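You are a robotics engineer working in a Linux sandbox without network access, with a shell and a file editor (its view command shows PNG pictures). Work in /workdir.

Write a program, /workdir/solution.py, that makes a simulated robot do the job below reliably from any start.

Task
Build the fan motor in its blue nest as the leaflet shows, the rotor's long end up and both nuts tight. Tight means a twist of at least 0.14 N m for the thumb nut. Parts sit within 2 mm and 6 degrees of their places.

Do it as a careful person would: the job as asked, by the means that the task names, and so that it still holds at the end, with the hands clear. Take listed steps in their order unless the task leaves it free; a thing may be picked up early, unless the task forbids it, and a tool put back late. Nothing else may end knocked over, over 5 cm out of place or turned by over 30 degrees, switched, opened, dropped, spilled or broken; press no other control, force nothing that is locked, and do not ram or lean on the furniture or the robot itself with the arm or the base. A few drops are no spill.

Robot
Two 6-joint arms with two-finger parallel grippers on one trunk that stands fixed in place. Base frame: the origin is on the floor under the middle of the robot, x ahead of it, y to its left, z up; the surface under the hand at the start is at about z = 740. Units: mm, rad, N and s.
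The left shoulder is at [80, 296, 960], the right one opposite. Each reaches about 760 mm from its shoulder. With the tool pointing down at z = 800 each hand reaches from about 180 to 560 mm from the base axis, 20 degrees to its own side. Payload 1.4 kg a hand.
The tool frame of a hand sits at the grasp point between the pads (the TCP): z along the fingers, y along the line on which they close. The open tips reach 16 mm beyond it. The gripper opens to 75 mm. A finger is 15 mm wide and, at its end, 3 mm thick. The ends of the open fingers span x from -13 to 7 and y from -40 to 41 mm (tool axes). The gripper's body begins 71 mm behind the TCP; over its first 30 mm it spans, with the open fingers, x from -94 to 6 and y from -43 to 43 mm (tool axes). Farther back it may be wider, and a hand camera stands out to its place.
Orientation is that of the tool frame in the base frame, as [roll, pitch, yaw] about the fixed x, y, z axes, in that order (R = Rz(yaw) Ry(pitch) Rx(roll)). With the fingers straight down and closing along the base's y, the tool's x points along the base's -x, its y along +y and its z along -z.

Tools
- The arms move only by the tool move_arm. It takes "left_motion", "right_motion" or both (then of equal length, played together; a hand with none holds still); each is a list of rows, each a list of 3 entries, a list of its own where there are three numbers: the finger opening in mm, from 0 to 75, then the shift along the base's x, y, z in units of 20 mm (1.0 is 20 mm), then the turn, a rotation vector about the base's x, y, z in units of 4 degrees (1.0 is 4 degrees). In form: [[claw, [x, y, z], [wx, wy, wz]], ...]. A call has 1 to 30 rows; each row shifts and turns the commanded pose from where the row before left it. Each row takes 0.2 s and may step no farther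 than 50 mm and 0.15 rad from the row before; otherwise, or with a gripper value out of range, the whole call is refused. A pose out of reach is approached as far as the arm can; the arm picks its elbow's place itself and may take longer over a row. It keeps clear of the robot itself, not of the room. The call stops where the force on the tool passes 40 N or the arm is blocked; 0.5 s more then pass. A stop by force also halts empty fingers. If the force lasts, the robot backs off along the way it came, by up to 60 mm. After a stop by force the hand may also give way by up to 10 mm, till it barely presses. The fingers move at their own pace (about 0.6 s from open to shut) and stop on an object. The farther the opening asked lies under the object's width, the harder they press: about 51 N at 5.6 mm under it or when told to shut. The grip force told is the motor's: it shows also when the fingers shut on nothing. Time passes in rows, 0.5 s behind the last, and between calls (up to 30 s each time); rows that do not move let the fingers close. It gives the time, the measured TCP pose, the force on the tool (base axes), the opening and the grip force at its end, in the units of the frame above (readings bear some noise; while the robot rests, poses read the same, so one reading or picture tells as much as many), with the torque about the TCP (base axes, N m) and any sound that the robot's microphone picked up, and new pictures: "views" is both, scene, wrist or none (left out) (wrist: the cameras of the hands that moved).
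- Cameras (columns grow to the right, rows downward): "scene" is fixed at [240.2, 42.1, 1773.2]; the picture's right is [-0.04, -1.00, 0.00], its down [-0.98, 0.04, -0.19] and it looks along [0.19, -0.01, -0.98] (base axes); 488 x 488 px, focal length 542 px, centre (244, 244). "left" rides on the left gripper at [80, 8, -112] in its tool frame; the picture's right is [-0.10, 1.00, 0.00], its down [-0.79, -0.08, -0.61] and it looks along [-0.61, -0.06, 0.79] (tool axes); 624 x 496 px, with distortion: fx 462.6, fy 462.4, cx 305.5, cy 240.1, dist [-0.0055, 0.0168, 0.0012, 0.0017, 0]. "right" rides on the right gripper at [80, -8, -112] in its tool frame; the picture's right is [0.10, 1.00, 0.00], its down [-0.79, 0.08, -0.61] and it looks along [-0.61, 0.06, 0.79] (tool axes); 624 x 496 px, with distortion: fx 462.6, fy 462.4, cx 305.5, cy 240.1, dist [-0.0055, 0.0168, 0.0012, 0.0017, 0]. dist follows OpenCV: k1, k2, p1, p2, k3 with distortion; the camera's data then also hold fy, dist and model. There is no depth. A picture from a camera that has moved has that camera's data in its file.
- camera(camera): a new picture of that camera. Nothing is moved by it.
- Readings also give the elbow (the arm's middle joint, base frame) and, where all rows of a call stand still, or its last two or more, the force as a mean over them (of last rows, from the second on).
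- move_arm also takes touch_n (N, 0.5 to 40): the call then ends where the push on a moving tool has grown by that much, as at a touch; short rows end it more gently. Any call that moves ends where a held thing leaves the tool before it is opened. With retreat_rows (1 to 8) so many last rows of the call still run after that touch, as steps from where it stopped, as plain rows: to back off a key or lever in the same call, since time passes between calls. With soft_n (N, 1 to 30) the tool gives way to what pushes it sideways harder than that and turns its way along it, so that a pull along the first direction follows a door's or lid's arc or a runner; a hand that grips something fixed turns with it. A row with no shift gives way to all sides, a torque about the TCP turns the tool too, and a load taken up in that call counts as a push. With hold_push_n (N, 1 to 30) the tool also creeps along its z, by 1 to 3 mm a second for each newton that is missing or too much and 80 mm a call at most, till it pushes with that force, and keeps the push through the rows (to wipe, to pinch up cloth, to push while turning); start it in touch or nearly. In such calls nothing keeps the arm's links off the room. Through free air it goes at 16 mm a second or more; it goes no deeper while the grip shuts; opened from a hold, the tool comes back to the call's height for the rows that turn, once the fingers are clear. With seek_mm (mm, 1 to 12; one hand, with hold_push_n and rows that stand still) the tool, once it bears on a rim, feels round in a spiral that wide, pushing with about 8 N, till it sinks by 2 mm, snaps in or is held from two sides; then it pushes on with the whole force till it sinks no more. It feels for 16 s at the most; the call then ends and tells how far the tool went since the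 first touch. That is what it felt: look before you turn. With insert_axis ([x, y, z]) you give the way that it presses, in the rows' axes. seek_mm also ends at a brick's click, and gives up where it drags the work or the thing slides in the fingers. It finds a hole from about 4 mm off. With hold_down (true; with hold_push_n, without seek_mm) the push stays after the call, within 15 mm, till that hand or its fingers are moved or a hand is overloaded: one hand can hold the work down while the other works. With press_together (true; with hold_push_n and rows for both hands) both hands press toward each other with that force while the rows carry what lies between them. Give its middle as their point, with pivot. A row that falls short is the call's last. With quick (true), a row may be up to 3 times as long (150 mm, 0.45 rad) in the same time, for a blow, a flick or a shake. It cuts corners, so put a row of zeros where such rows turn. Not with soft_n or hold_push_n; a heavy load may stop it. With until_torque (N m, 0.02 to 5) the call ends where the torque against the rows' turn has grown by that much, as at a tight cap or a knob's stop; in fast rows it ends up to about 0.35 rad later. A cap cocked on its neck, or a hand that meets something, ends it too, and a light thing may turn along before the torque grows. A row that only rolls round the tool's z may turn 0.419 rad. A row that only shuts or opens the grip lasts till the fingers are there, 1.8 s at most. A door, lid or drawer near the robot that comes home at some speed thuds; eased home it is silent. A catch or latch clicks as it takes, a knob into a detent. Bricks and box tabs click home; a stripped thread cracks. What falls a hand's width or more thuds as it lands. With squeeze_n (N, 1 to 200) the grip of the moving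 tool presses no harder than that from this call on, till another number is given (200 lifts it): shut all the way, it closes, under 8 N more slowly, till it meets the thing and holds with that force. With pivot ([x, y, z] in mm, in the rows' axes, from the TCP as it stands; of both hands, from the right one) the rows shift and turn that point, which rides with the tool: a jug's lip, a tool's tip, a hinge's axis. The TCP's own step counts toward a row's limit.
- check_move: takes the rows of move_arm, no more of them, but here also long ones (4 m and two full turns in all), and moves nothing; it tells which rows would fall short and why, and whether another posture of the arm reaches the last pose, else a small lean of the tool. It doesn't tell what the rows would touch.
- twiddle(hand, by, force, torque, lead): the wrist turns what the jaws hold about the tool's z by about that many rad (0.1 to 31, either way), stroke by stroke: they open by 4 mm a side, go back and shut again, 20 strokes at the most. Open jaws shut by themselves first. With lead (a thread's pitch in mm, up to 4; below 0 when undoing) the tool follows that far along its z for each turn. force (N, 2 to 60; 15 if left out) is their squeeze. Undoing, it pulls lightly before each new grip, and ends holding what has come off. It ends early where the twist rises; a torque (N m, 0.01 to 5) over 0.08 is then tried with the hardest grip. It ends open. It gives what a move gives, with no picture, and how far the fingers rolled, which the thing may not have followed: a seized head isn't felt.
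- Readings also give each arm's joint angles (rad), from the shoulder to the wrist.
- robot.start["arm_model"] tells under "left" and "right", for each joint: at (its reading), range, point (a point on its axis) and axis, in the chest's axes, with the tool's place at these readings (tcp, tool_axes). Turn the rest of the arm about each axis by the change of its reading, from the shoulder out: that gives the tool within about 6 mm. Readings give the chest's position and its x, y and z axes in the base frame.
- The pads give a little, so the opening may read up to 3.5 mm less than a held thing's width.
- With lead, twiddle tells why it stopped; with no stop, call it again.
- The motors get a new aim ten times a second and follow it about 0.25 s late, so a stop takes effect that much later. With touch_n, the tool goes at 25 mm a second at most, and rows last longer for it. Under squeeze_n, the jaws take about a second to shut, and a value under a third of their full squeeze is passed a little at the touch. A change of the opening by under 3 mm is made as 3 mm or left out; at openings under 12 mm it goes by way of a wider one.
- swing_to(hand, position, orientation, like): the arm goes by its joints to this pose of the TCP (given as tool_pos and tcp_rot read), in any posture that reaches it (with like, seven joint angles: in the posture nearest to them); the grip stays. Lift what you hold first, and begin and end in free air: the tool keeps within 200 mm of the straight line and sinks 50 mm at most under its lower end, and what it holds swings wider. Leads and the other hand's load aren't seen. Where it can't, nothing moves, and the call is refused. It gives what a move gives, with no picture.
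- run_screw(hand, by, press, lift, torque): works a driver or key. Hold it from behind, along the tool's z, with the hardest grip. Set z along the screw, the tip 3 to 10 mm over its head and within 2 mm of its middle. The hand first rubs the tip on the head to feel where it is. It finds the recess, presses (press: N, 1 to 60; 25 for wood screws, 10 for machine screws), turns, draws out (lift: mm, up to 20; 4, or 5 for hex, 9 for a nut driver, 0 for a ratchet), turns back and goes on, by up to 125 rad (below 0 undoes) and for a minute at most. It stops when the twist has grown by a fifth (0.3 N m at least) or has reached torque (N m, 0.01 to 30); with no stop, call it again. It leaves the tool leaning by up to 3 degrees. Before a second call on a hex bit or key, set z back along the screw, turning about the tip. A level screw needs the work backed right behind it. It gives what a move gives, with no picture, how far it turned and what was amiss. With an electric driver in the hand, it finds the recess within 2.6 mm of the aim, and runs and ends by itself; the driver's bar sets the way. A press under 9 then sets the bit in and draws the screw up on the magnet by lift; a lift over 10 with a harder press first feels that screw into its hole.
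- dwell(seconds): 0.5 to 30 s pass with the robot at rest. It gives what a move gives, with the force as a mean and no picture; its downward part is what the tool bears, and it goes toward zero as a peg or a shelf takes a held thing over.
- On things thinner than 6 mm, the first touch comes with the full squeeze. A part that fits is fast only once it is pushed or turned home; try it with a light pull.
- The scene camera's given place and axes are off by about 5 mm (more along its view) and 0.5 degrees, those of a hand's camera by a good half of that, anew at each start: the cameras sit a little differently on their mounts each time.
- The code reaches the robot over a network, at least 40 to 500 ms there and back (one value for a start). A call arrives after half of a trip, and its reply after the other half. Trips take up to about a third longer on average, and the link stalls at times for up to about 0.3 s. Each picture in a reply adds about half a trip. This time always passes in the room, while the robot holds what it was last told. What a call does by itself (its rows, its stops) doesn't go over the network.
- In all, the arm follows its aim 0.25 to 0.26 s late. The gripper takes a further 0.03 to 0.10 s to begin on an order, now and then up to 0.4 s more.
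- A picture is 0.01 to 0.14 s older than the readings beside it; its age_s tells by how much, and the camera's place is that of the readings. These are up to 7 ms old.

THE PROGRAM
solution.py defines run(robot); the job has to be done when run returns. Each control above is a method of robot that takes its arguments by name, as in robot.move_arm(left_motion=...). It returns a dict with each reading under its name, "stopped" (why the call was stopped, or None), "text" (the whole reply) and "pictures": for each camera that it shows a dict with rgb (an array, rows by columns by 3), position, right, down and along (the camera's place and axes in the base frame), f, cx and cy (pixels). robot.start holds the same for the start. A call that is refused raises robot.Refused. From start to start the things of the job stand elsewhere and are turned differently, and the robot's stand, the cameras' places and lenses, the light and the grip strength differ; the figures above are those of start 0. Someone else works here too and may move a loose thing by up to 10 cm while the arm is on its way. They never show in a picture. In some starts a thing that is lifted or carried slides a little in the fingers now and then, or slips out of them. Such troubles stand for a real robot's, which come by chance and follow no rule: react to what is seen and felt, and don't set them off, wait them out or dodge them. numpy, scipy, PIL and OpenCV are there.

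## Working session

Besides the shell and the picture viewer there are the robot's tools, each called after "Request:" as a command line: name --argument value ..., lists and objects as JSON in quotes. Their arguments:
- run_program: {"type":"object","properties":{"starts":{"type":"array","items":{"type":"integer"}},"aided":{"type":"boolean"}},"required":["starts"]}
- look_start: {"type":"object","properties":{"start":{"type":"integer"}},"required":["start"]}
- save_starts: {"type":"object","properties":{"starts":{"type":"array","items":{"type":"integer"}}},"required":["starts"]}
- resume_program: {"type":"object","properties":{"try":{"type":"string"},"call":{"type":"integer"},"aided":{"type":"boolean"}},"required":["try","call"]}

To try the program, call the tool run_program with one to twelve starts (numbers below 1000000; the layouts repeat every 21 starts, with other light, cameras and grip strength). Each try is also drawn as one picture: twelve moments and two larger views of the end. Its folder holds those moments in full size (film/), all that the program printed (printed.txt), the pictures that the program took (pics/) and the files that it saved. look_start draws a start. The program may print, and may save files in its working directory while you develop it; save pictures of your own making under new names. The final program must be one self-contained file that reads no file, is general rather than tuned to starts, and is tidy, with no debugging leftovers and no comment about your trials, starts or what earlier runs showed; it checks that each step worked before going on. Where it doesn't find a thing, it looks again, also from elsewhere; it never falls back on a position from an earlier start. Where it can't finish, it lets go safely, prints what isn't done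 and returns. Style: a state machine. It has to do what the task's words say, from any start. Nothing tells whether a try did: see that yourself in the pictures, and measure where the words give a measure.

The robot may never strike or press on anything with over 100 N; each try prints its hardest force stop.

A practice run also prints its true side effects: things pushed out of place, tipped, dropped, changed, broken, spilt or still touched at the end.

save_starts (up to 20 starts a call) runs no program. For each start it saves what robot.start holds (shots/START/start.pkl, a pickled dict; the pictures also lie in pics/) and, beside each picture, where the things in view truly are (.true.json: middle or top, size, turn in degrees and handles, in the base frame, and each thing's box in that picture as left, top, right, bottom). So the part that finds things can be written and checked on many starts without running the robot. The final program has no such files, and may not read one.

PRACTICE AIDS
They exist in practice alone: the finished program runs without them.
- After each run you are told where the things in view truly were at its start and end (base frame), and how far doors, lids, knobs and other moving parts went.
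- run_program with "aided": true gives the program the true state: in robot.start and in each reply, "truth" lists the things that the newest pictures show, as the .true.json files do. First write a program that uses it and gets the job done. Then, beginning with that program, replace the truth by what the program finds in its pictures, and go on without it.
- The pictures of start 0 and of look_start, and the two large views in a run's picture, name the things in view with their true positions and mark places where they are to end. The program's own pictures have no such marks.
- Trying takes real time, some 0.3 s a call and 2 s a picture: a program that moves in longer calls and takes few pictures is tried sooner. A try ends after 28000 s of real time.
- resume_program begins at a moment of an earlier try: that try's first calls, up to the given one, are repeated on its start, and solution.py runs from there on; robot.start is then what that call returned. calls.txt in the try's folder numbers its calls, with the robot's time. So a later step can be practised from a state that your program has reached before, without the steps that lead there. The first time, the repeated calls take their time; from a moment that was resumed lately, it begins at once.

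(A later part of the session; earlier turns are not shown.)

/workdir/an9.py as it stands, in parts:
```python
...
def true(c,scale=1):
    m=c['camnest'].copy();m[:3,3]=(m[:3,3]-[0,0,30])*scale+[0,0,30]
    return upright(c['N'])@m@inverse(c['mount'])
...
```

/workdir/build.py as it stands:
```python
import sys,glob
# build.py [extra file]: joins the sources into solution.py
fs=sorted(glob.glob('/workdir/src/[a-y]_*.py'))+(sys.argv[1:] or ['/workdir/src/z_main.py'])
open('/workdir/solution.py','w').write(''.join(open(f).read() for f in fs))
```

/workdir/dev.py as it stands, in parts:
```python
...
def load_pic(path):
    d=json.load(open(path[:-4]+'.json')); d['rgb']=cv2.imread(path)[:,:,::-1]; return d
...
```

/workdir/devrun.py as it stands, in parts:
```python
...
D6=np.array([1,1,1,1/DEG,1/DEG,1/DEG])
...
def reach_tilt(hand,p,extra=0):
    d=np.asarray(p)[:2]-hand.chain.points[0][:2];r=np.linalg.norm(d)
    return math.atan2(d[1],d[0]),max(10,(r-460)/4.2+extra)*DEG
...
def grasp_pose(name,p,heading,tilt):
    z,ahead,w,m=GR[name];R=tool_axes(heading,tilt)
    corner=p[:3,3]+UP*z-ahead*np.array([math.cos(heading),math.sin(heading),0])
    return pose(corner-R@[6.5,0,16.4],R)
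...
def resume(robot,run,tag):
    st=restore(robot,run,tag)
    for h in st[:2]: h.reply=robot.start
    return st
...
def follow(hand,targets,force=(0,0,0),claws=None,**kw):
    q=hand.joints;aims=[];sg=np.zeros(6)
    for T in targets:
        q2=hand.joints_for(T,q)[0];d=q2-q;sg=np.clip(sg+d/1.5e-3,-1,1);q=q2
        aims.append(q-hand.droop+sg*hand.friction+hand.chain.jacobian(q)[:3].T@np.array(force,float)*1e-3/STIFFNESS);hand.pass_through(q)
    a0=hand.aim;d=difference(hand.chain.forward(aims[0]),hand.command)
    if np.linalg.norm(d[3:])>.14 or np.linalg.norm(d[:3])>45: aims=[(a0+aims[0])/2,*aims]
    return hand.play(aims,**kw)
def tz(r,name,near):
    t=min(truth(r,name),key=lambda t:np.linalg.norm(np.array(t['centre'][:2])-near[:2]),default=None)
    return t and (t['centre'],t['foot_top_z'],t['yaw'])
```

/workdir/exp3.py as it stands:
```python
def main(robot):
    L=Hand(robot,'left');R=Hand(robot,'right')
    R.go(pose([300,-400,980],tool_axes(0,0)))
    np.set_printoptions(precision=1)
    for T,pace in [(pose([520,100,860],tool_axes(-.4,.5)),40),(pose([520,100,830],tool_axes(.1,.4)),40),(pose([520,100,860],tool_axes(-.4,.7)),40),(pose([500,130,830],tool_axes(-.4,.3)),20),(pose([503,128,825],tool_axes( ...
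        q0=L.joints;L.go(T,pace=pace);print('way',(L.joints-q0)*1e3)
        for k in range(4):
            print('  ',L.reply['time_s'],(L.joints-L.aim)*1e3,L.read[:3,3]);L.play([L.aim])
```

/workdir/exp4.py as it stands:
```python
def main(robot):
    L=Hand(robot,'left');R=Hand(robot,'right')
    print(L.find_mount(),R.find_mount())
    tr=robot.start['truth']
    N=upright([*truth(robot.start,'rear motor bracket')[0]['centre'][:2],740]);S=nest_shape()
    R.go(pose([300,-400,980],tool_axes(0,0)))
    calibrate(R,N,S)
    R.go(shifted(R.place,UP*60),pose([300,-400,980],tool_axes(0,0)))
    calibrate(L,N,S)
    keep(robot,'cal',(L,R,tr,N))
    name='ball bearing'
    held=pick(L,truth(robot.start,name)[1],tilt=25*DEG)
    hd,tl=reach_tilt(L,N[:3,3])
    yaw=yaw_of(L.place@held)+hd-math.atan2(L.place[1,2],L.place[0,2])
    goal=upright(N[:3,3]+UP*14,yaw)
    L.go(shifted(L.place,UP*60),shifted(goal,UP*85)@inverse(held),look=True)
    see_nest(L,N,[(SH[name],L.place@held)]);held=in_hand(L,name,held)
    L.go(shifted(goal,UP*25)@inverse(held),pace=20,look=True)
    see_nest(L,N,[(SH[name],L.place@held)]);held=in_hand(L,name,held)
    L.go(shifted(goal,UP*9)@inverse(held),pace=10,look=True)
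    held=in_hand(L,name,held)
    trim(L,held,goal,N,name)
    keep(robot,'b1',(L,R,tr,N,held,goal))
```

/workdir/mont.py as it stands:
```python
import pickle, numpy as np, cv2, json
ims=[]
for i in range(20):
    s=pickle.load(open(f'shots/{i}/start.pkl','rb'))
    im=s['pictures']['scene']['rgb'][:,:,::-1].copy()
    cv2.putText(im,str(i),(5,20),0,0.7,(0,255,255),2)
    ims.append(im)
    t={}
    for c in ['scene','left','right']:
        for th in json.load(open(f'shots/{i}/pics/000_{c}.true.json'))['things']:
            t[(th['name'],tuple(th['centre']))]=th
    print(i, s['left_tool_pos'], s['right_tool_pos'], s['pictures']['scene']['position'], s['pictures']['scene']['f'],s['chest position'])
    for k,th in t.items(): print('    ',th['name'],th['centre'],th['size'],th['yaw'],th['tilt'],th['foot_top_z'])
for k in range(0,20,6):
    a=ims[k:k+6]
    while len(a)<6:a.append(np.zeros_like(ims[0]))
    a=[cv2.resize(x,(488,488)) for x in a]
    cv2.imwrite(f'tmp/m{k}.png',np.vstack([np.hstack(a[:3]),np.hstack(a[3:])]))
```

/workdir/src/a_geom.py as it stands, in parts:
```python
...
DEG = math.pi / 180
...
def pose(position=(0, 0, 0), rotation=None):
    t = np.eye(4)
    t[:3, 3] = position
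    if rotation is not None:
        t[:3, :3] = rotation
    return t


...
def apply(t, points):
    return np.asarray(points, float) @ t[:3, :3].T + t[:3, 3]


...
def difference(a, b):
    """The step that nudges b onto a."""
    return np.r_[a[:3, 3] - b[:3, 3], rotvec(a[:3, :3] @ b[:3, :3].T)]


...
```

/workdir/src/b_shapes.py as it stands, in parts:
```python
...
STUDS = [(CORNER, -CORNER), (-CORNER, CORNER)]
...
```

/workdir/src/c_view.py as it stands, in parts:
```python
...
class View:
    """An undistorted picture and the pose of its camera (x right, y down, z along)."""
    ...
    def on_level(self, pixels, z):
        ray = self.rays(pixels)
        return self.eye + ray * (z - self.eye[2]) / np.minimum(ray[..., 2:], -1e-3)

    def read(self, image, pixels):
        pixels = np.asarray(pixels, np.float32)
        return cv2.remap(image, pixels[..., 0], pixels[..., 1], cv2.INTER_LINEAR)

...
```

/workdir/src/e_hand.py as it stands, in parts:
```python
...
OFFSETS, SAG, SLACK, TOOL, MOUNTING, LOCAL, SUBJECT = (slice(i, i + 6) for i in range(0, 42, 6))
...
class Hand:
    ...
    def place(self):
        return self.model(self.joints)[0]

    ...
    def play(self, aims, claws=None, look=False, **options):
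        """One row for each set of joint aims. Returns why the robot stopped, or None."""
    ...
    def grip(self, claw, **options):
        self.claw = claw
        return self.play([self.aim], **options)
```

```bash
cd /workdir; d=$(ls -d runs/0* | tail -1); echo $d; cat $d/printed.txt | head -42| cut -c1-200; tail -1 $d/calls.txt
```

```text
runs/025_start0
0 end None [ 0.25  2.15 -2.4   0.51 -0.2   0.45] (np.float64(0.145), array([-10.8,   2.2,   1.7])) 15.8 ([511.0, 113.0, 821.0], [815.0, 827.0], -12.0) []
  back None [ 1.43  0.43  0.19  0.09 -0.63 -0.42] ([815.0, 827.0], -12.0) z 74.34 0.86 [] []
1 end None [ 1.38  0.6   0.24  0.19 -0.44  0.31] (np.float64(0.136), array([-7.1, -0.3, -0.2])) 17.2 ([511.0, 113.0, 821.0], [815.0, 827.0], -121.0) []
  back None [ 0.27  0.37 -0.1  -0.09 -0.5  -0.37] ([815.0, 827.0], -121.0) z 74.16 0.86 [] []
2 end None [ 0.68  1.18 -0.61  0.33 -0.33  0.34] (np.float64(0.055), array([-2.1,  0. ,  0.6])) 16.2 ([511.0, 113.0, 821.0], [815.0, 827.0], 127.0) []
  back None [ 0.01 -0.5   0.55  0.17 -0.57 -0.3 ] ([815.0, 827.0], 127.0) z 73.89 0.89 [] []
3 end None [ 0.83  1.37  0.91  0.22 -0.35  0.54] (np.float64(0.086), array([-6.3, -0.1, -0.6])) 17.1 ([512.0, 113.0, 820.0], [814.0, 826.0], 21.0) []
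  back None [-1.02 -0.67  0.1  -0.13 -0.29 -0.36] ([814.0, 826.0], 21.0) z 73.68 0.84 [] []
4 end None [ 0.26  2.02 -0.99  0.13 -0.3   0.54] (np.float64(0.119), array([-6.3,  0.7, -0.4])) 16.8 ([512.0, 113.0, 820.0], [814.0, 826.0], -89.0) []
  back None [-0.33 -0.28  0.79  0.01 -0.27 -0.23] ([814.0, 826.0], -89.0) z 73.46 0.87 [] []
5 end None [-0.07  2.3   0.05  0.55 -0.49  0.61] (np.float64(0.097), array([-4.8,  1.5,  0.4])) 16.1 ([512.0, 113.0, 820.0], [814.0, 826.0], 170.0) []
  back None [-0.81 -1.14  0.11 -0.18 -0.36 -0.12] ([814.0, 826.0], 170.0) z 73.25 0.83 [] []
6 end None [ 0.32  2.52 -0.25  0.7  -0.22  0.83] (np.float64(0.153), array([-2.8,  0.7,  0.2])) 17.1 ([512.0, 113.0, 820.0], [814.0, 826.0], 64.0) []
  back None [-1.31 -1.65 -0.28  0.08 -0.58 -0.19] ([814.0, 826.0], 64.0) z 72.98 0.86 [] []
7 end None [-0.01  2.4  -0.8   0.68 -0.2   0.29] (np.float64(0.143), array([-6.3, -0.1,  1.1])) 16.6 ([512.0, 113.0, 819.0], [813.0, 825.0], -48.0) []
  back None [-0.88 -1.3   0.3  -0.37 -0.09 -0.2 ] ([813.0, 825.0], -48.0) z 72.77 0.86 [] []
8 end None [-0.29  3.29 -0.23  0.58 -0.26  0.66] (np.float64(0.108), array([-6.4,  0.8,  0. ])) 16.1 ([512.0, 113.0, 819.0], [813.0, 825.0], -145.0) []
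  back None [-0.23 -1.45  0.19 -0.1  -0.15 -0.09] ([813.0, 825.0], -145.0) z 72.62 0.88 [] []
9 end None [ 0.01  2.31 -0.62  0.61 -0.34  0.65] (np.float64(0.133), array([-6.5,  0.3,  0.3])) 17.2 ([512.0, 113.0, 819.0], [813.0, 825.0], 107.0) []
  back None [-0.22 -0.93  0.4  -0.05 -0.07 -0.16] ([813.0, 825.0], 107.0) z 72.36 0.88 [] []
10 end None [ 0.42  2.12  0.13  0.51 -0.45  0.92] (np.float64(0.126), array([-5.8,  1.2,  0.2])) 16.2 ([512.0, 113.0, 819.0], [813.0, 825.0], -7.0) []
  back None [-0.37 -1.19  0.23 -0.08 -0.35 -0.33] ([813.0, 825.0], -7.0) z 72.06 0.9 [] []
11 end None [ 0.52  1.86 -0.08  0.57 -0.28  0.43] (np.float64(0.091), array([-6.6,  1.2,  0.7])) 16.1 ([512.0, 113.0, 818.0], [812.0, 824.0], -100.0) []
  back None [-0.12 -1.26  0.71 -0.04 -0.22 -0.12] ([812.0, 824.0], -100.0) z 71.92 0.86 [] []
12 end None [ 0.28  2.11 -0.41  0.53 -0.42  0.74] (np.float64(0.101), array([-6.3,  0. , -0.2])) 17.2 ([512.0, 113.0, 818.0], [812.0, 824.0], 152.0) []
  back None [-1.06 -1.27 -0.02 -0.23 -0.23 -0.35] ([812.0, 824.0], 152.0) z 71.63 0.89 [] []
13 end None [-0.09  2.15 -0.09  0.48 -0.39  0.92] (np.float64(0.115), array([-5.7,  0.9,  0.8])) 16.2 ([512.0, 113.0, 818.0], [812.0, 824.0], 38.0) []
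  back None [-0.13 -0.22  1.26 -0.06 -0.02  0.09] ([812.0, 824.0], 38.0) z 71.38 0.86 [] []
14 end None [ 0.94  0.91  0.09  0.3  -0.13  0.6 ] (np.float64(0.154), array([-7.9,  1.5, -0.8])) 16.2 ([512.0, 113.0, 818.0], [812.0, 824.0], -56.0) []
  back None [ 0.15 -1.49  0.34 -0.26 -0.39  0.1 ] ([812.0, 824.0], -56.0) z 71.16 0.88 [] []
15 end None [ 0.34  1.99 -0.1   0.26 -0.39  0.54] (np.float64(0.102), array([-5.3, -0.2,  0.9])) 17.2 ([512.0, 113.0, 817.0], [811.0, 823.0], -164.0) []
  back None [-0.1  -1.07 -0.03 -0.17 -0.22 -0.04] ([811.0, 823.0], -164.0) z 70.91 0.89 [] []
16 end None [ 0.16  1.65 -1.08  0.31 -0.26  0.65] (np.float64(0.102), array([-5.7,  0.9, -0.7])) 16.2 ([512.0, 113.0, 817.0], [811.0, 823.0], 83.0) []
  back None [-0.07 -0.05  0.59  0.04 -0.11  0.01] ([811.0, 823.0], 83.0) z 70.71 0.87 [] []
17 end None [ 0.56  1.65  0.24  0.4  -0.58  0.5 ] (np.float64(0.122), array([-5.5, -0.1,  1. ])) 16.2 ([512.0, 113.0, 817.0], [811.0, 823.0], -10.0) []
  back None [-0.04 -1.35  0.63  0.03 -0.15 -0.03] ([811.0, 823.0], -10.0) z 70.46 0.88 [] []
KEPT n3_17 call 71
18 end None [ 0.44  2.09  0.18  0.57 -0.38  0.56] (np.float64(0.124), array([-10.7,   1.8,   0.7])) 17.2 ([512.0, 113.0, 817.0], [811.0, 823.0], -117.0) []
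  back None [-0.02 -1.88 -0.56  0.2  -0.31  0.06] ([811.0, 823.0], -117.0) z 70.22 0.84 [] []
KEPT n3_18 call 75
19 end None [ 0.39  1.94 -0.7   0.51 -0.36  0.62] (np.float64(0.114), array([-5.7,  0.7, -0.5])) 16.2 ([512.0, 113.0, 817.0], [811.0, 823.0], 128.0) []
  back None [-0.16 -1.17  0.53 -0.16 -0.1  -0.02] ([811.0, 823.0], 128.0) z 70.04 0.87 [] []
347 756.3 s move_arm
```

```bash
cd /workdir; cat >> devrun.py <<'EOF'
def tq(hand,p):
    r=hand.reply;F=np.array(r.get(hand.name+'_mean force') or r[hand.name+'_ft_force'])
    return float(round(r[hand.name+'_torque'][2]+np.cross(hand.place[:3,3]-p,F)[2]*1e-3,3)),F
def notes(r): return [l for l in r['text'].split('\n') if 'reach' in l or not l.startswith(('left','right','chest','time_s'))]
def hdg(T): return math.atan2(T[1,2],T[0,2])
EOF
cat > exp13.py <<'EOF'
def main(robot):
    L,R,tr,N,z=resume(robot,'025_start0','n3_23');name='thumb nut'
    s=STUDS[1];hd,tl=reach_tilt(L,apply(N,[*s,0]))
    p=apply(L.subject,[*s,z]);T=lambda h:grasp_pose(name,pose(p),hd+h*DEG,35*DEG)
    L.grip(0,squeeze_n=200);print(L.opening,L.reply['left_finger_force'])
    for h in np.arange(55,-55,-3):
        st=follow(L,[T(h-1),T(h-2),T(h-3)])
        print(h-3,st,round((hdg(L.place)-hd)/DEG,1),tq(L,p),L.opening,tz(L.reply,name,p)[2],tz(L.reply,'rear motor bracket',p)[2],notes(L.reply))
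EOF
python build.py devrun.py exp13.py
```

```text
(no output)
```

Request:
resume_program --try "025_start0" --call 346 --aided true

```text
start 0: the program ran to its end; ended at 800 s after 38 calls; force stops 0; side effects: mo nut1 is still touched; picture: runs/026_start0/film.png
truly, at the start (base frame, mm): ball bearing middle [375.0, 290.0, 743.0], turned 59.0 degrees; ball bearing middle [471.0, 242.0, 743.0], turned 153.0 degrees; wound stator middle [564.0, 305.0, 758.0], turned -24.0 degrees; rotor middle [667.0, 159.0, 786.0], turned -28.0 degrees; front motor bracket middle [454.0, -231.0, 752.0], turned 71.0 degrees; thumb nut middle [640.0, 85.0, 746.0], turned -143.0 degrees; thumb nut middle [513.0, -36.0, 746.0], turned 20.0 degrees; rear motor bracket middle [535.0, 90.0, 783.0], turned -90.0 degrees
truly, at the end (base frame, mm): wound stator middle [535.0, 89.0, 780.0], turned -1.0 degrees; rotor middle [535.0, 90.0, 796.0], turned -40.0 degrees; front motor bracket middle [535.0, 90.0, 802.0], turned 90.0 degrees; thumb nut middle [640.0, 85.0, 746.0], turned -143.0 degrees; thumb nut middle [512.0, 114.0, 816.0], turned 18.0 degrees; rear motor bracket middle [535.0, 90.0, 783.0], turned -91.0 degrees; motor leaflet middle [810.0, 169.0, 873.0], turned -88.0 degrees
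ne 52.6 (0.17, array([ 5.3, -5. , -2.3])) 16.8 73.0 -91.0 []
49 None 49.9 (0.254, array([ 0. , -0.7, -0.1])) 16.8 71.0 -91.0 []
46 None 46.9 (0.223, array([ 5.7, -4.3, -1.4])) 16.8 68.0 -91.0 []
43 None 44.2 (0.265, array([ 5. , -4.5, -1.5])) 16.8 65.0 -91.0 []
40 None 41.6 (0.27, array([ 4.7, -4.3, -0.7])) 16.8 63.0 -91.0 []
37 None 38.6 (0.268, array([ 4.8, -4.3,  0.3])) 16.8 60.0 -91.0 []
34 None 35.8 (0.322, array([ 5.8, -4.9,  0.8])) 16.8 58.0 -91.0 []
31 None 32.9 (0.304, array([ 3.4, -2.5, -1. ])) 16.8 55.0 -91.0 []
28 None 29.5 (0.25, array([ 4. , -3.2, -1.5])) 16.6 55.0 -91.0 []
25 None 26.7 (0.275, array([ 7.7, -4.9, -2. ])) 16.6 55.0 -91.0 []
22 None 23.5 (0.182, array([ 3.9, -2.9, -1.3])) 16.5 54.0 -91.0 []
19 None 19.8 (0.134, array([ 2.9, -2.6, -1.4])) 16.3 54.0 -91.0 []
16 None 17.5 (0.087, array([ 2.9, -3.7,  0.3])) 16.1 54.0 -91.0 []
13 None 14.3 (0.079, array([ 4.7, -3.6, -1.2])) 15.8 54.0 -91.0 []
10 None 12.0 (0.168, array([-0.6, -0.8,  0.3])) 15.8 54.0 -91.0 []
7 None 8.9 (0.277, array([ 5.9, -4.6, -1.9])) 15.6 54.0 -91.0 []
4 None 6.3 (0.272, array([ 2.5, -2. ,  2.8])) 15.6 52.0 -91.0 []
1 None 3.0 (0.317, array([ 1.5, -2. ,  3.7])) 15.6 49.0 -91.0 []
-2 None 0.4 (0.502, array([ 3.3, -3.1, -2.4])) 15.6 47.0 -91.0 []
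-5 None -2.8 (0.384, array([-4.3,  1.4,  0.7])) 15.6 44.0 -91.0 []
-8 None -5.6 (0.59, array([-11.3,   1.1,   1. ])) 15.6 41.0 -91.0 []
-11 None -8.7 (0.451, array([-1.8, -1.7,  0.6])) 15.8 39.0 -91.0 []
-14 None -11.9 (0.427, array([-4. ,  1.2,  1.2])) 15.8 36.0 -91.0 []
-17 None -14.5 (0.449, array([-5.4,  1.2,  1.2])) 15.8 33.0 -91.0 []
-20 None -17.5 (0.453, array([-6. , -0.2,  0.2])) 15.8 31.0 -91.0 []
-23 None -20.9 (0.504, array([-5.6,  0.6,  0.3])) 15.8 29.0 -91.0 []
-26 None -23.7 (0.522, array([-3.2, -0.1,  1.2])) 15.8 26.0 -91.0 []
-29 None -26.6 (0.526, array([-5. ,  0.2,  0.2])) 15.8 24.0 -91.0 []
-32 None -30.0 (0.478, array([-5.9,  0.8, -0.4])) 15.9 21.0 -91.0 []
-35 None -33.1 (0.556, array([ 1.4, -1.5, -0.3])) 16.1 20.0 -91.0 []
-38 None -35.6 (0.509, array([-5.9,  0. ,  0.9])) 16.2 19.0 -91.0 []
-41 None -39.1 (0.487, array([-6. ,  0.3,  0.6])) 16.3 19.0 -91.0 []
-44 None -42.2 (0.629, array([-10.3,   1.4,   1.5])) 16.6 18.0 -91.0 []
-47 None -45.1 (0.454, array([-6.3, -0.3, -0.8])) 16.6 18.0 -91.0 []
-50 None -48.5 (0.396, array([-4.1, -0.2,  1.3])) 16.8 18.0 -91.0 []
-53 None -51.4 (0.329, array([-6.1,  0.2, -0.3])) 16.8 18.0 -91.0 []
-56 None -54.4 (0.269, array([-5.7,  0.5, -0.6])) 16.6 18.0 -91.0 []
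```

```bash
cd /workdir; d=$(ls -d runs/0* | tail -1); echo $d; cat $d/printed.txt | head -14| cut -c1-200; tail -1 $d/calls.txt
```

```text
runs/026_start0
16.8 51.6
52 None 52.6 (0.17, array([ 5.3, -5. , -2.3])) 16.8 73.0 -91.0 []
49 None 49.9 (0.254, array([ 0. , -0.7, -0.1])) 16.8 71.0 -91.0 []
46 None 46.9 (0.223, array([ 5.7, -4.3, -1.4])) 16.8 68.0 -91.0 []
43 None 44.2 (0.265, array([ 5. , -4.5, -1.5])) 16.8 65.0 -91.0 []
40 None 41.6 (0.27, array([ 4.7, -4.3, -0.7])) 16.8 63.0 -91.0 []
37 None 38.6 (0.268, array([ 4.8, -4.3,  0.3])) 16.8 60.0 -91.0 []
34 None 35.8 (0.322, array([ 5.8, -4.9,  0.8])) 16.8 58.0 -91.0 []
31 None 32.9 (0.304, array([ 3.4, -2.5, -1. ])) 16.8 55.0 -91.0 []
28 None 29.5 (0.25, array([ 4. , -3.2, -1.5])) 16.6 55.0 -91.0 []
25 None 26.7 (0.275, array([ 7.7, -4.9, -2. ])) 16.6 55.0 -91.0 []
22 None 23.5 (0.182, array([ 3.9, -2.9, -1.3])) 16.5 54.0 -91.0 []
19 None 19.8 (0.134, array([ 2.9, -2.6, -1.4])) 16.3 54.0 -91.0 []
16 None 17.5 (0.087, array([ 2.9, -3.7,  0.3])) 16.1 54.0 -91.0 []
384 800.2 s move_arm
```

```bash
cd /workdir; cat > exp13.py <<'EOF'
def main(robot):
    L,R,tr,N,z=resume(robot,'025_start0','n3_23');name='thumb nut'
    s=STUDS[1];hd,tl=reach_tilt(L,apply(N,[*s,0]))
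    p=apply(L.subject,[*s,z]);T=lambda h:grasp_pose(name,pose(p),hd+h*DEG,35*DEG)
    for lim in (.1,.15,.2,.2,.25,.3):
        L.grip(0,squeeze_n=200)
        st=follow(L,[T(h) for h in np.linspace(55,-55,28)],until_torque=lim)
        h=(hdg(L.place)-hd)/DEG
        print(lim,st,round(h,1),tq(L,p),L.opening,tz(L.reply,name,p)[2],notes(L.reply))
        if st: L.command,L.aim=L.read,L.joints
        L.play([L.joints-L.droop,L.joints-L.droop],claws=[0,30]);n1=notes(L.reply)
        st=follow(L,[T(x) for x in [*np.linspace(h,55,16),55]])
        print('   back',difference(L.place,T(55))*D6,n1,notes(L.reply))
EOF
python build.py devrun.py exp13.py
```

```text
(no output)
```

Request:
resume_program --try "025_start0" --call 346 --aided true

```text
start 0: the program ran to its end; ended at 836 s after 24 calls; force stops 0; side effects: none; picture: runs/027_start0/film.png
truly, at the start (base frame, mm): ball bearing middle [375.0, 290.0, 743.0], turned 59.0 degrees; ball bearing middle [471.0, 242.0, 743.0], turned 153.0 degrees; wound stator middle [564.0, 305.0, 758.0], turned -24.0 degrees; rotor middle [667.0, 159.0, 786.0], turned -28.0 degrees; front motor bracket middle [454.0, -231.0, 752.0], turned 71.0 degrees; thumb nut middle [640.0, 85.0, 746.0], turned -143.0 degrees; thumb nut middle [513.0, -36.0, 746.0], turned 20.0 degrees; rear motor bracket middle [535.0, 90.0, 783.0], turned -90.0 degrees
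truly, at the end (base frame, mm): wound stator middle [535.0, 89.0, 780.0], turned -1.0 degrees; rotor middle [535.0, 90.0, 796.0], turned -40.0 degrees; front motor bracket middle [535.0, 90.0, 802.0], turned 90.0 degrees; thumb nut middle [640.0, 85.0, 746.0], turned -143.0 degrees; thumb nut middle [512.0, 114.0, 816.0], turned 9.0 degrees; rear motor bracket middle [535.0, 90.0, 783.0], turned -91.0 degrees; motor leaflet middle [810.0, 169.0, 873.0], turned -88.0 degrees
0.1 stopped in row 3 (left hand): the torque grew by the amount asked; the commanded pose is now the measured one 50.0 (-0.096, array([-3. ,  2.7, -3. ])) 16.8 71.0 ['stopped in row 3 (left hand): the torque grew by the amount asked; the commanded pose is now the measured one']
   back [ 0.87  0.06 -0.43  0.22 -0.3   0.14] [] []
0.15 None -53.6 (0.44, array([-10.4,   0.7,   0.6])) 16.8 17.0 []
   back [ 0.79  0.12  1.04  0.38 -0.46  0.28] [] []
0.2 None -53.0 (0.396, array([-6.5, -0.5,  0.7])) 16.8 15.0 []
   back [ 0.92  0.18  0.67  0.3  -0.54  0.38] [] []
0.2 None -53.2 (0.379, array([-7.1,  1.1,  2. ])) 16.6 12.0 []
   back [ 0.83 -0.    1.7   0.38 -0.42  0.37] [] []
0.25 None -53.7 (0.446, array([-8.6,  1.7, -0.7])) 16.6 9.0 []
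   back [ 0.03 -0.1   2.28  0.41 -0.21  0.4 ] [] []
0.3 stopped in row 10 (left hand): the held thing left the tool; the commanded pose is now the measured one 22.7 (-0.022, array([0.8, 0.4, 0.6])) 0.0 9.0 ['stopped in row 10 (left hand): the held thing left the tool; the commanded pose is now the measured one']
   back [ 0.24 -0.31 -1.92 -0.08 -0.4  -0.18] [] []
```

```bash
cd /workdir; d=$(ls -d runs/0* | tail -1); echo $d; cat $d/printed.txt | head -14| cut -c1-400; tail -1 $d/calls.txt
```

```text
runs/027_start0
0.1 stopped in row 3 (left hand): the torque grew by the amount asked; the commanded pose is now the measured one 50.0 (-0.096, array([-3. ,  2.7, -3. ])) 16.8 71.0 ['stopped in row 3 (left hand): the torque grew by the amount asked; the commanded pose is now the measured one']
   back [ 0.87  0.06 -0.43  0.22 -0.3   0.14] [] []
0.15 None -53.6 (0.44, array([-10.4,   0.7,   0.6])) 16.8 17.0 []
   back [ 0.79  0.12  1.04  0.38 -0.46  0.28] [] []
0.2 None -53.0 (0.396, array([-6.5, -0.5,  0.7])) 16.8 15.0 []
   back [ 0.92  0.18  0.67  0.3  -0.54  0.38] [] []
0.2 None -53.2 (0.379, array([-7.1,  1.1,  2. ])) 16.6 12.0 []
   back [ 0.83 -0.    1.7   0.38 -0.42  0.37] [] []
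0.25 None -53.7 (0.446, array([-8.6,  1.7, -0.7])) 16.6 9.0 []
   back [ 0.03 -0.1   2.28  0.41 -0.21  0.4 ] [] []
0.3 stopped in row 10 (left hand): the held thing left the tool; the commanded pose is now the measured one 22.7 (-0.022, array([0.8, 0.4, 0.6])) 0.0 9.0 ['stopped in row 10 (left hand): the held thing left the tool; the commanded pose is now the measured one']
   back [ 0.24 -0.31 -1.92 -0.08 -0.4  -0.18] [] []
370 835.8 s move_arm
```

```bash
cd /workdir; cat > an20.py <<'EOF'
exec(open('dev.py').read())
v=View(load_pic('runs/019_start0/pics/134_left.png'))
for px in [(425,205),(498,213),(330,225)]:
    u=np.array([623-px[0]/.8,495-px[1]/.8]);print(v.on_level(u,740))
ab={'ball bearing':'B','wound stator':'S','rotor':'R','front motor bracket':'F','thumb nut':'N'}
for s in range(20):
    T={}
    for f in glob.glob(f'shots/{s}/pics/*.true.json'):
        d=json.load(open(f));d=d if isinstance(d,list) else d.get('things',d)
        for t in d: T[(t['name'],tuple(t['centre']))]=t
    n=[t for t in T.values() if t['name'].startswith('rear')]
    o=[]
    for t in T.values():
        if t['name'] in ab:
            c=np.array(t['centre'][:2]);o.append(f"{ab[t['name']]}{np.linalg.norm(c-[60,300]):.0f}/{np.linalg.norm(c-[60,-300]):.0f}")
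    lf=[(t['centre'],t['yaw']) for t in T.values() if 'leaf' in t['name']]
    print(s,n and (n[0]['centre'][:2],n[0]['yaw']),' '.join(sorted(o)),lf)
EOF
python an20.py
```

```text
[1119.4  -767.52  740.  ]
[ 933.11 -796.99  740.  ]
[1101.83 -407.    740.  ]
0 ([535.0, 90.0], -90.0) B315/669 B415/680 F661/400 N564/524 N619/696 R623/761 S504/787 []
1 ([535.0, 190.0], -90.0) B428/569 B507/868 F632/534 N330/492 N681/498 R364/646 S604/756 []
2 ([535.0, 40.0], -90.0) B395/670 B665/664 F484/425 N422/618 N717/487 R609/744 S505/685 []
3 ([535.0, 140.0], -90.0) B412/723 B532/527 F491/406 N382/606 N522/787 R581/513 S586/738 []
4 ([535.0, -10.0], -90.0) B424/605 B537/379 F600/313 N450/368 N523/462 R665/692 S528/670 []
5 [] B534/429 B594/784 F705/364 N680/653 N822/465 R608/665 S446/450 []
6 ([585.0, -10.0], -90.0) B494/451 B500/610 F763/488 N426/539 N566/690 R487/515 S512/721 []
7 ([535.0, -10.0], -90.0) B448/737 B660/626 F688/400 N461/599 N555/421 R754/608 S516/663 []
8 ([535.0, -10.0], -90.0) B380/487 B679/716 F532/424 N461/555 N610/317 R451/478 S490/661 []
9 ([535.0, 190.0], -90.0) B406/841 B468/582 F346/545 N519/784 N724/633 R483/535 S654/693 []
10 ([535.0, 190.0], -90.0) B464/795 B481/498 F366/542 N331/698 N567/508 R412/463 S600/847 []
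11 ([535.0, 40.0], -90.0) B350/584 B433/544 F748/570 N701/636 N772/490 R471/487 S430/664 []
12 ([535.0, -10.0], -90.0) B381/401 B622/498 F465/380 N429/486 N603/332 R784/449 S561/669 []
13 ([535.0, -10.0], -90.0) B362/540 B543/731 F563/410 N424/423 N615/372 R663/360 S581/672 []
14 ([585.0, -10.0], -90.0) B498/640 B522/527 F661/494 N507/476 N716/487 R795/472 S608/730 []
15 [] B388/385 B509/767 F578/335 N559/467 N614/646 R601/693 S564/750 []
16 [] B453/451 B606/785 F624/679 N600/495 N631/466 R598/733 S407/528 []
17 ([535.0, 40.0], -90.0) B379/724 B441/499 F667/382 N570/499 N619/490 R610/629 S274/571 []
18 [] B554/539 B567/788 F685/520 N460/665 N722/474 R493/453 S336/711 []
19 ([535.0, 90.0], -90.0) B402/570 B514/488 F749/485 N588/693 N599/443 R462/682 S389/631 []
```

```bash
cd /workdir; grep -n "push_aim" -B6 -A8 exp3.py exp4.py runs/015_start0/solution.py | grep -v "^runs.*def \|^--" | tail -32 | cut -c1-260; mkdir -p old; cp -r src old/src2; cp devrun.py old/; mv an*.py exp*.py base0.py kin0.py mont.py old/
```

```text
(no output)
```

```bash
cd /workdir; for r in 014 015; do echo == $r; sed -n '/^def main/,$p' runs/${r}_start0/solution.py | cut -c1-250; cat runs/${r}_start0/printed.txt | tail -12 | cut -c1-200; done
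```

```text
== 014
def main(robot):
    L,R,tr,N,held,goal=resume(robot,'009_start0','b1');name='ball bearing'
    attend_stack(L,N,N)
    L.go(shifted(L.place,UP*25));goal=turned_to(L,held,goal,-45*DEG)
    L.go(shifted(goal,UP*20)@inverse(held),pace=15,look=True);held=observe(L,N,name,held)
    L.go(shifted(goal,[0,0,7])@inverse(held),pace=8,look=True);held=observe(L,N,name,held)
    print('from',difference(L.place@held,goal)*D6,L.last)
    L.free=False;q=L.joints.copy()
    for F in (1,2,4):
        J=lever_of(L,(L.place@held)[:3,3]);qg=L.joints_for(shifted(goal,UP*2)@inverse(held))[0]
        aim=qg-L.droop+J[2]*-F*1e-3/STIFFNESS+FRICTION*np.sign(qg-q)
        L.play(L.rows_through([aim],3),look=True);held=observe(L,N,name,held)
        print(F,'to',difference(L.place@held,goal)*D6,L.last,L.reply['left_ft_force'],'stack',difference(L.subject,N)*D6,'corner',apply(L.place,[6.5,0,16.4])[2]-740)
    p=L.place@held
    L.play([L.joints-L.droop]*2)
    L.grip(28,look=True);observe(L,N,None,None)
    ft=loose_fit(L,name,p,uncertainty(2,2),[(REAR,L.subject)]);print('released',ft.agreement,difference(ft.place,goal)*D6,'corner',apply(L.place,[6.5,0,16.4])[2]-740)
    L.go(shifted(L.place,UP*15),pace=10,look=True);observe(L,N,None,None)
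    ft=loose_fit(L,name,ft.place,uncertainty(2,2),[(REAR,L.subject)]);print('raised',ft.agreement,difference(ft.place,goal)*D6)
    keep(robot,'b1r',(L,R,tr,N,goal))
from [-1.56  0.92  5.75 -0.06  0.19 -0.3 ] (0.96, 0.9, 0.97)
1 to [ 0.81  0.05  3.3  -0.02  0.12 -0.06] (0.96, 0.89, 0.91) [-5.8, 2.4, 2.1] stack [ 0.37 -0.36 -0.15  0.01 -0.08  0.23] corner 19.736549869918576
2 to [ 0.85 -0.16  3.21  0.08  0.08  0.11] (0.96, 0.91, 0.89) [-1.2, 1.7, 4.0] stack [ 0.43 -0.53 -0.2  -0.02 -0.08  0.19] corner 19.63572282284963
4 to [ 0.98 -0.24  2.87  0.02  0.08  0.29] (0.96, 0.89, 0.93) [-1.8, 1.5, 5.6] stack [ 0.45 -0.39 -0.26 -0.07 -0.09  0.15] corner 19.281549434118006
released 0.9130434782608695 [ 1.45 -0.55  2.72 -0.31  0.29  0.29] corner 19.63962567319686
raised 0.9565217391304348 [ 1.1  -0.35  2.95 -0.14  0.33  0.29]
KEPT b1r call 9
== 015
def main(robot):
    L,R,tr,N,goal=resume(robot,'014_start0','b1r');name='ball bearing'
    b=shifted(goal,[1.1,-.35,3]);Rt=tool_axes(-45*DEG,22*DEG)
    T=pose(b[:3,3]+UP*7-Rt@[6.5,0,16.4],Rt);L.free=True
    L.go(shifted(T,UP*4),claw=12,pace=8,look=True);observe(L,N,None,None);print(difference(L.place,T)*D6,L.opening)
    L.go(shifted(T,UP*2),pace=8,look=True);observe(L,N,None,None);print(difference(L.place,T)*D6,L.opening)
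    L.free=False
    for F in (2,5,10,15,20,26):
        J=lever_of(L,apply(L.place,[6.5,0,16.4]));qg=L.joints_for(T)[0] if F==2 else qg
        aim=qg-L.droop+J[2]*-F*1e-3/STIFFNESS
        st=L.play(L.rows_through([aim],6),look=True);pred=L.place;L.doubt[LOCAL,LOCAL]+=uncertainty(2,.5)
        observe(L,N,None,None)
        ft=loose_fit(L,name,b,uncertainty(2,2),[(REAR,L.subject)]);b=ft.place
        print(F,st,extra(L.reply),'bearing',round(ft.agreement,2),difference(b,goal)*D6,L.last,L.reply['left_ft_force'],'tool',difference(L.place,T)*D6,'flex',difference(L.place,pred)*D6,'dq',(L.joints-qg)*1e3)
    L.play(L.rows_through([qg-L.droop],10))
    L.go(shifted(T,UP*15),pace=10,look=True);observe(L,N,None,None)
    ft=loose_fit(L,name,ft.place,uncertainty(2,2),[(REAR,L.subject)]);print('raised',ft.agreement,difference(ft.place,goal)*D6)
    keep(robot,'b1p',(L,R,tr,N,goal))
[ 1.22 -0.32  5.42 -0.43 -0.33  0.09] 12.4
[ 1.18  0.04  3.92 -0.11 -0.3   0.05] 12.4
2 None [] bearing 0.93 [0.65 0.21 3.27 0.29 0.09 0.  ] (0.96, 0.87, 0) [0.9, -0.5, 2.7] tool [-1.16  1.07  1.42  0.21  0.3   0.08] flex [-0.2  -0.11  0.12 -0.03  0.04 -0.01] dq [-0.65 -2.49 -2.03 10.4
5 None [] bearing 0.9 [ 0.37  0.43  3.09  0.29 -0.26 -0.  ] (0.95, 0.86, 0) [4.2, -1.3, 5.9] tool [-1.22  0.99  0.82  0.17  0.23  0.05] flex [-0.1   0.03  0.57  0.01 -0.04 -0.02] dq [-1.23 -0.82  1.04
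10 None [] bearing 0.76 [-0.59  1.09  3.14 -1.52 -0.14 -0.01] (0.97, 0.86, 0) [0.2, -0.3, 9.4] tool [-1.71  1.26  0.14  0.26  0.3   0.06] flex [ 0.74 -0.36  1.58 -0.05 -0.19 -0.01] dq [-0.82  2.19  3.
15 None [] bearing 0.91 [-1.21  0.77  1.   -0.11 -0.35 -0.  ] (0.66, 0.8, 0) [-0.2, 0.1, 12.5] tool [-2.67  1.07 -1.74  0.33 -0.25  0.04] flex [ 0.25 -0.5   1.71 -0.06 -0.84  0.  ] dq [-0.21  8.4   6.
20 None [] bearing 0.89 [-1.98  0.7   0.66  0.38 -0.44 -0.  ] (0.59, 0.82, 0) [0.8, 0.0, 17.3] tool [-3.31  0.87 -2.18  0.34  0.34 -0.02] flex [ 0.4  -0.11  1.78 -0.17  0.15 -0.  ] dq [ 0.86 15.66 -0.
26 None [] bearing 0.25 [-2.02  1.07  0.52  0.99 -0.42 -0.  ] (0.31, 0.42, 0) [0.8, -1.1, 22.3] tool [-5.38  1.76 -5.31  0.54  0.83 -0.02] flex [0. 0. 0. 0. 0. 0.] dq [-0.08 20.28  3.37 10.68  0.78  1
raised 0.1834862385321101 [-1.34  0.45  0.97  1.21  0.03  0.  ]
KEPT b1p call 10
```

```bash
cd /workdir; cat > an21.py <<'EOF'
exec(open('dev.py').read())
np.set_printoptions(precision=1)
for f in ['runs/009_start0/state_cal.pkl','runs/025_start0/state_n3_23.pkl']:
    st=pickle.load(open(f,'rb'))
    for h in st[:2]:
        d=h[2];e=d['errors'];s=np.sqrt(np.diag(d['doubt']))
        print(d['name'],'off',e[OFFSETS]*1e3,'sag',e[SAG]*1e3,s[SAG]*1e3,'slack',e[SLACK],'\n   tool',e[TOOL]*D6,'mount',e[MOUNTING]*D6,'droop',d['droop']*1e3,'fr',d['friction']*1e3)
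EOF
python an21.py
```

```text
left off [ 10.5 -10.   -4.   45.7   8.   -2. ] sag [ 0.  -0.3  3.9  9.5  0.6  0. ] [ 2.   1.1  3.7  4.5  9.5 10. ] slack [-0.1  0.2 -0.1 -0.1 -0.  -0. ] 
   tool [-0.3  0.2 -0.1 -0.1 -0.1 -0. ] mount [15.3  2.1  0.1  0.5  0.   0.1] droop [-1.7  2.8  0.4  1.5 -0.   0.4] fr [ 4.1 15.   9.7  7.2  6.3  7.2]
right off [ 3.7 19.9 -5.6 13.6 -0.7 23.1] sag [ 0.   0.1 -1.2  4.2  2.8  0. ] [ 2.   1.   3.5  5.   8.7 10. ] slack [ 0.   0.   0.  -0.2  0.1  0.1] 
   tool [-0.2  0.4 -0.7  0.1 -0.2  0. ] mount [ 1.6 -3.5  4.6 -0.8 -0.5 -0.1] droop [ 1.3  4.1 -3.   3.8 -0.   3.1] fr [ 5.2 11.9  8.3  8.8  5.4  5.4]
left off [-8.1 -2.9 18.5 44.7 12.5 -5.3] sag [ 0.   1.  -0.7 12.2 12.9 -0.1] [ 2.   0.4  0.8  2.4  6.4 10. ] slack [-0.1  1.4 -0.3 -0.7 -0.6 -0.2] 
   tool [-0.2 -0.3  0.5  0.   0.2 -0.2] mount [15.6  2.7 -1.  -0.2 -1.  -1.1] droop [-1.3  4.9 -3.3 10.5 -2.1 -0.5] fr [ 5.  17.9  7.6  4.5  8.2  5.8]
right off [11.6 14.4 -6.4 15.3 -1.  26.7] sag [ 0.   0.7  0.1  6.3  9.1 -0. ] [ 2.   0.7  1.4  4.4  8.3 10. ] slack [ 0.   0.3 -0.7 -0.7 -0.9  0.3] 
   tool [ 0.3  0.5 -1.6  0.2  0.2  0. ] mount [ 5.2 -4.  -2.8 -0.1 -1.3 -0.3] droop [   2.6 -165.4  189.9  -21.1    2.8    6.6] fr [ 6.5 25.  19.   6.7  5.8  7. ]
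```

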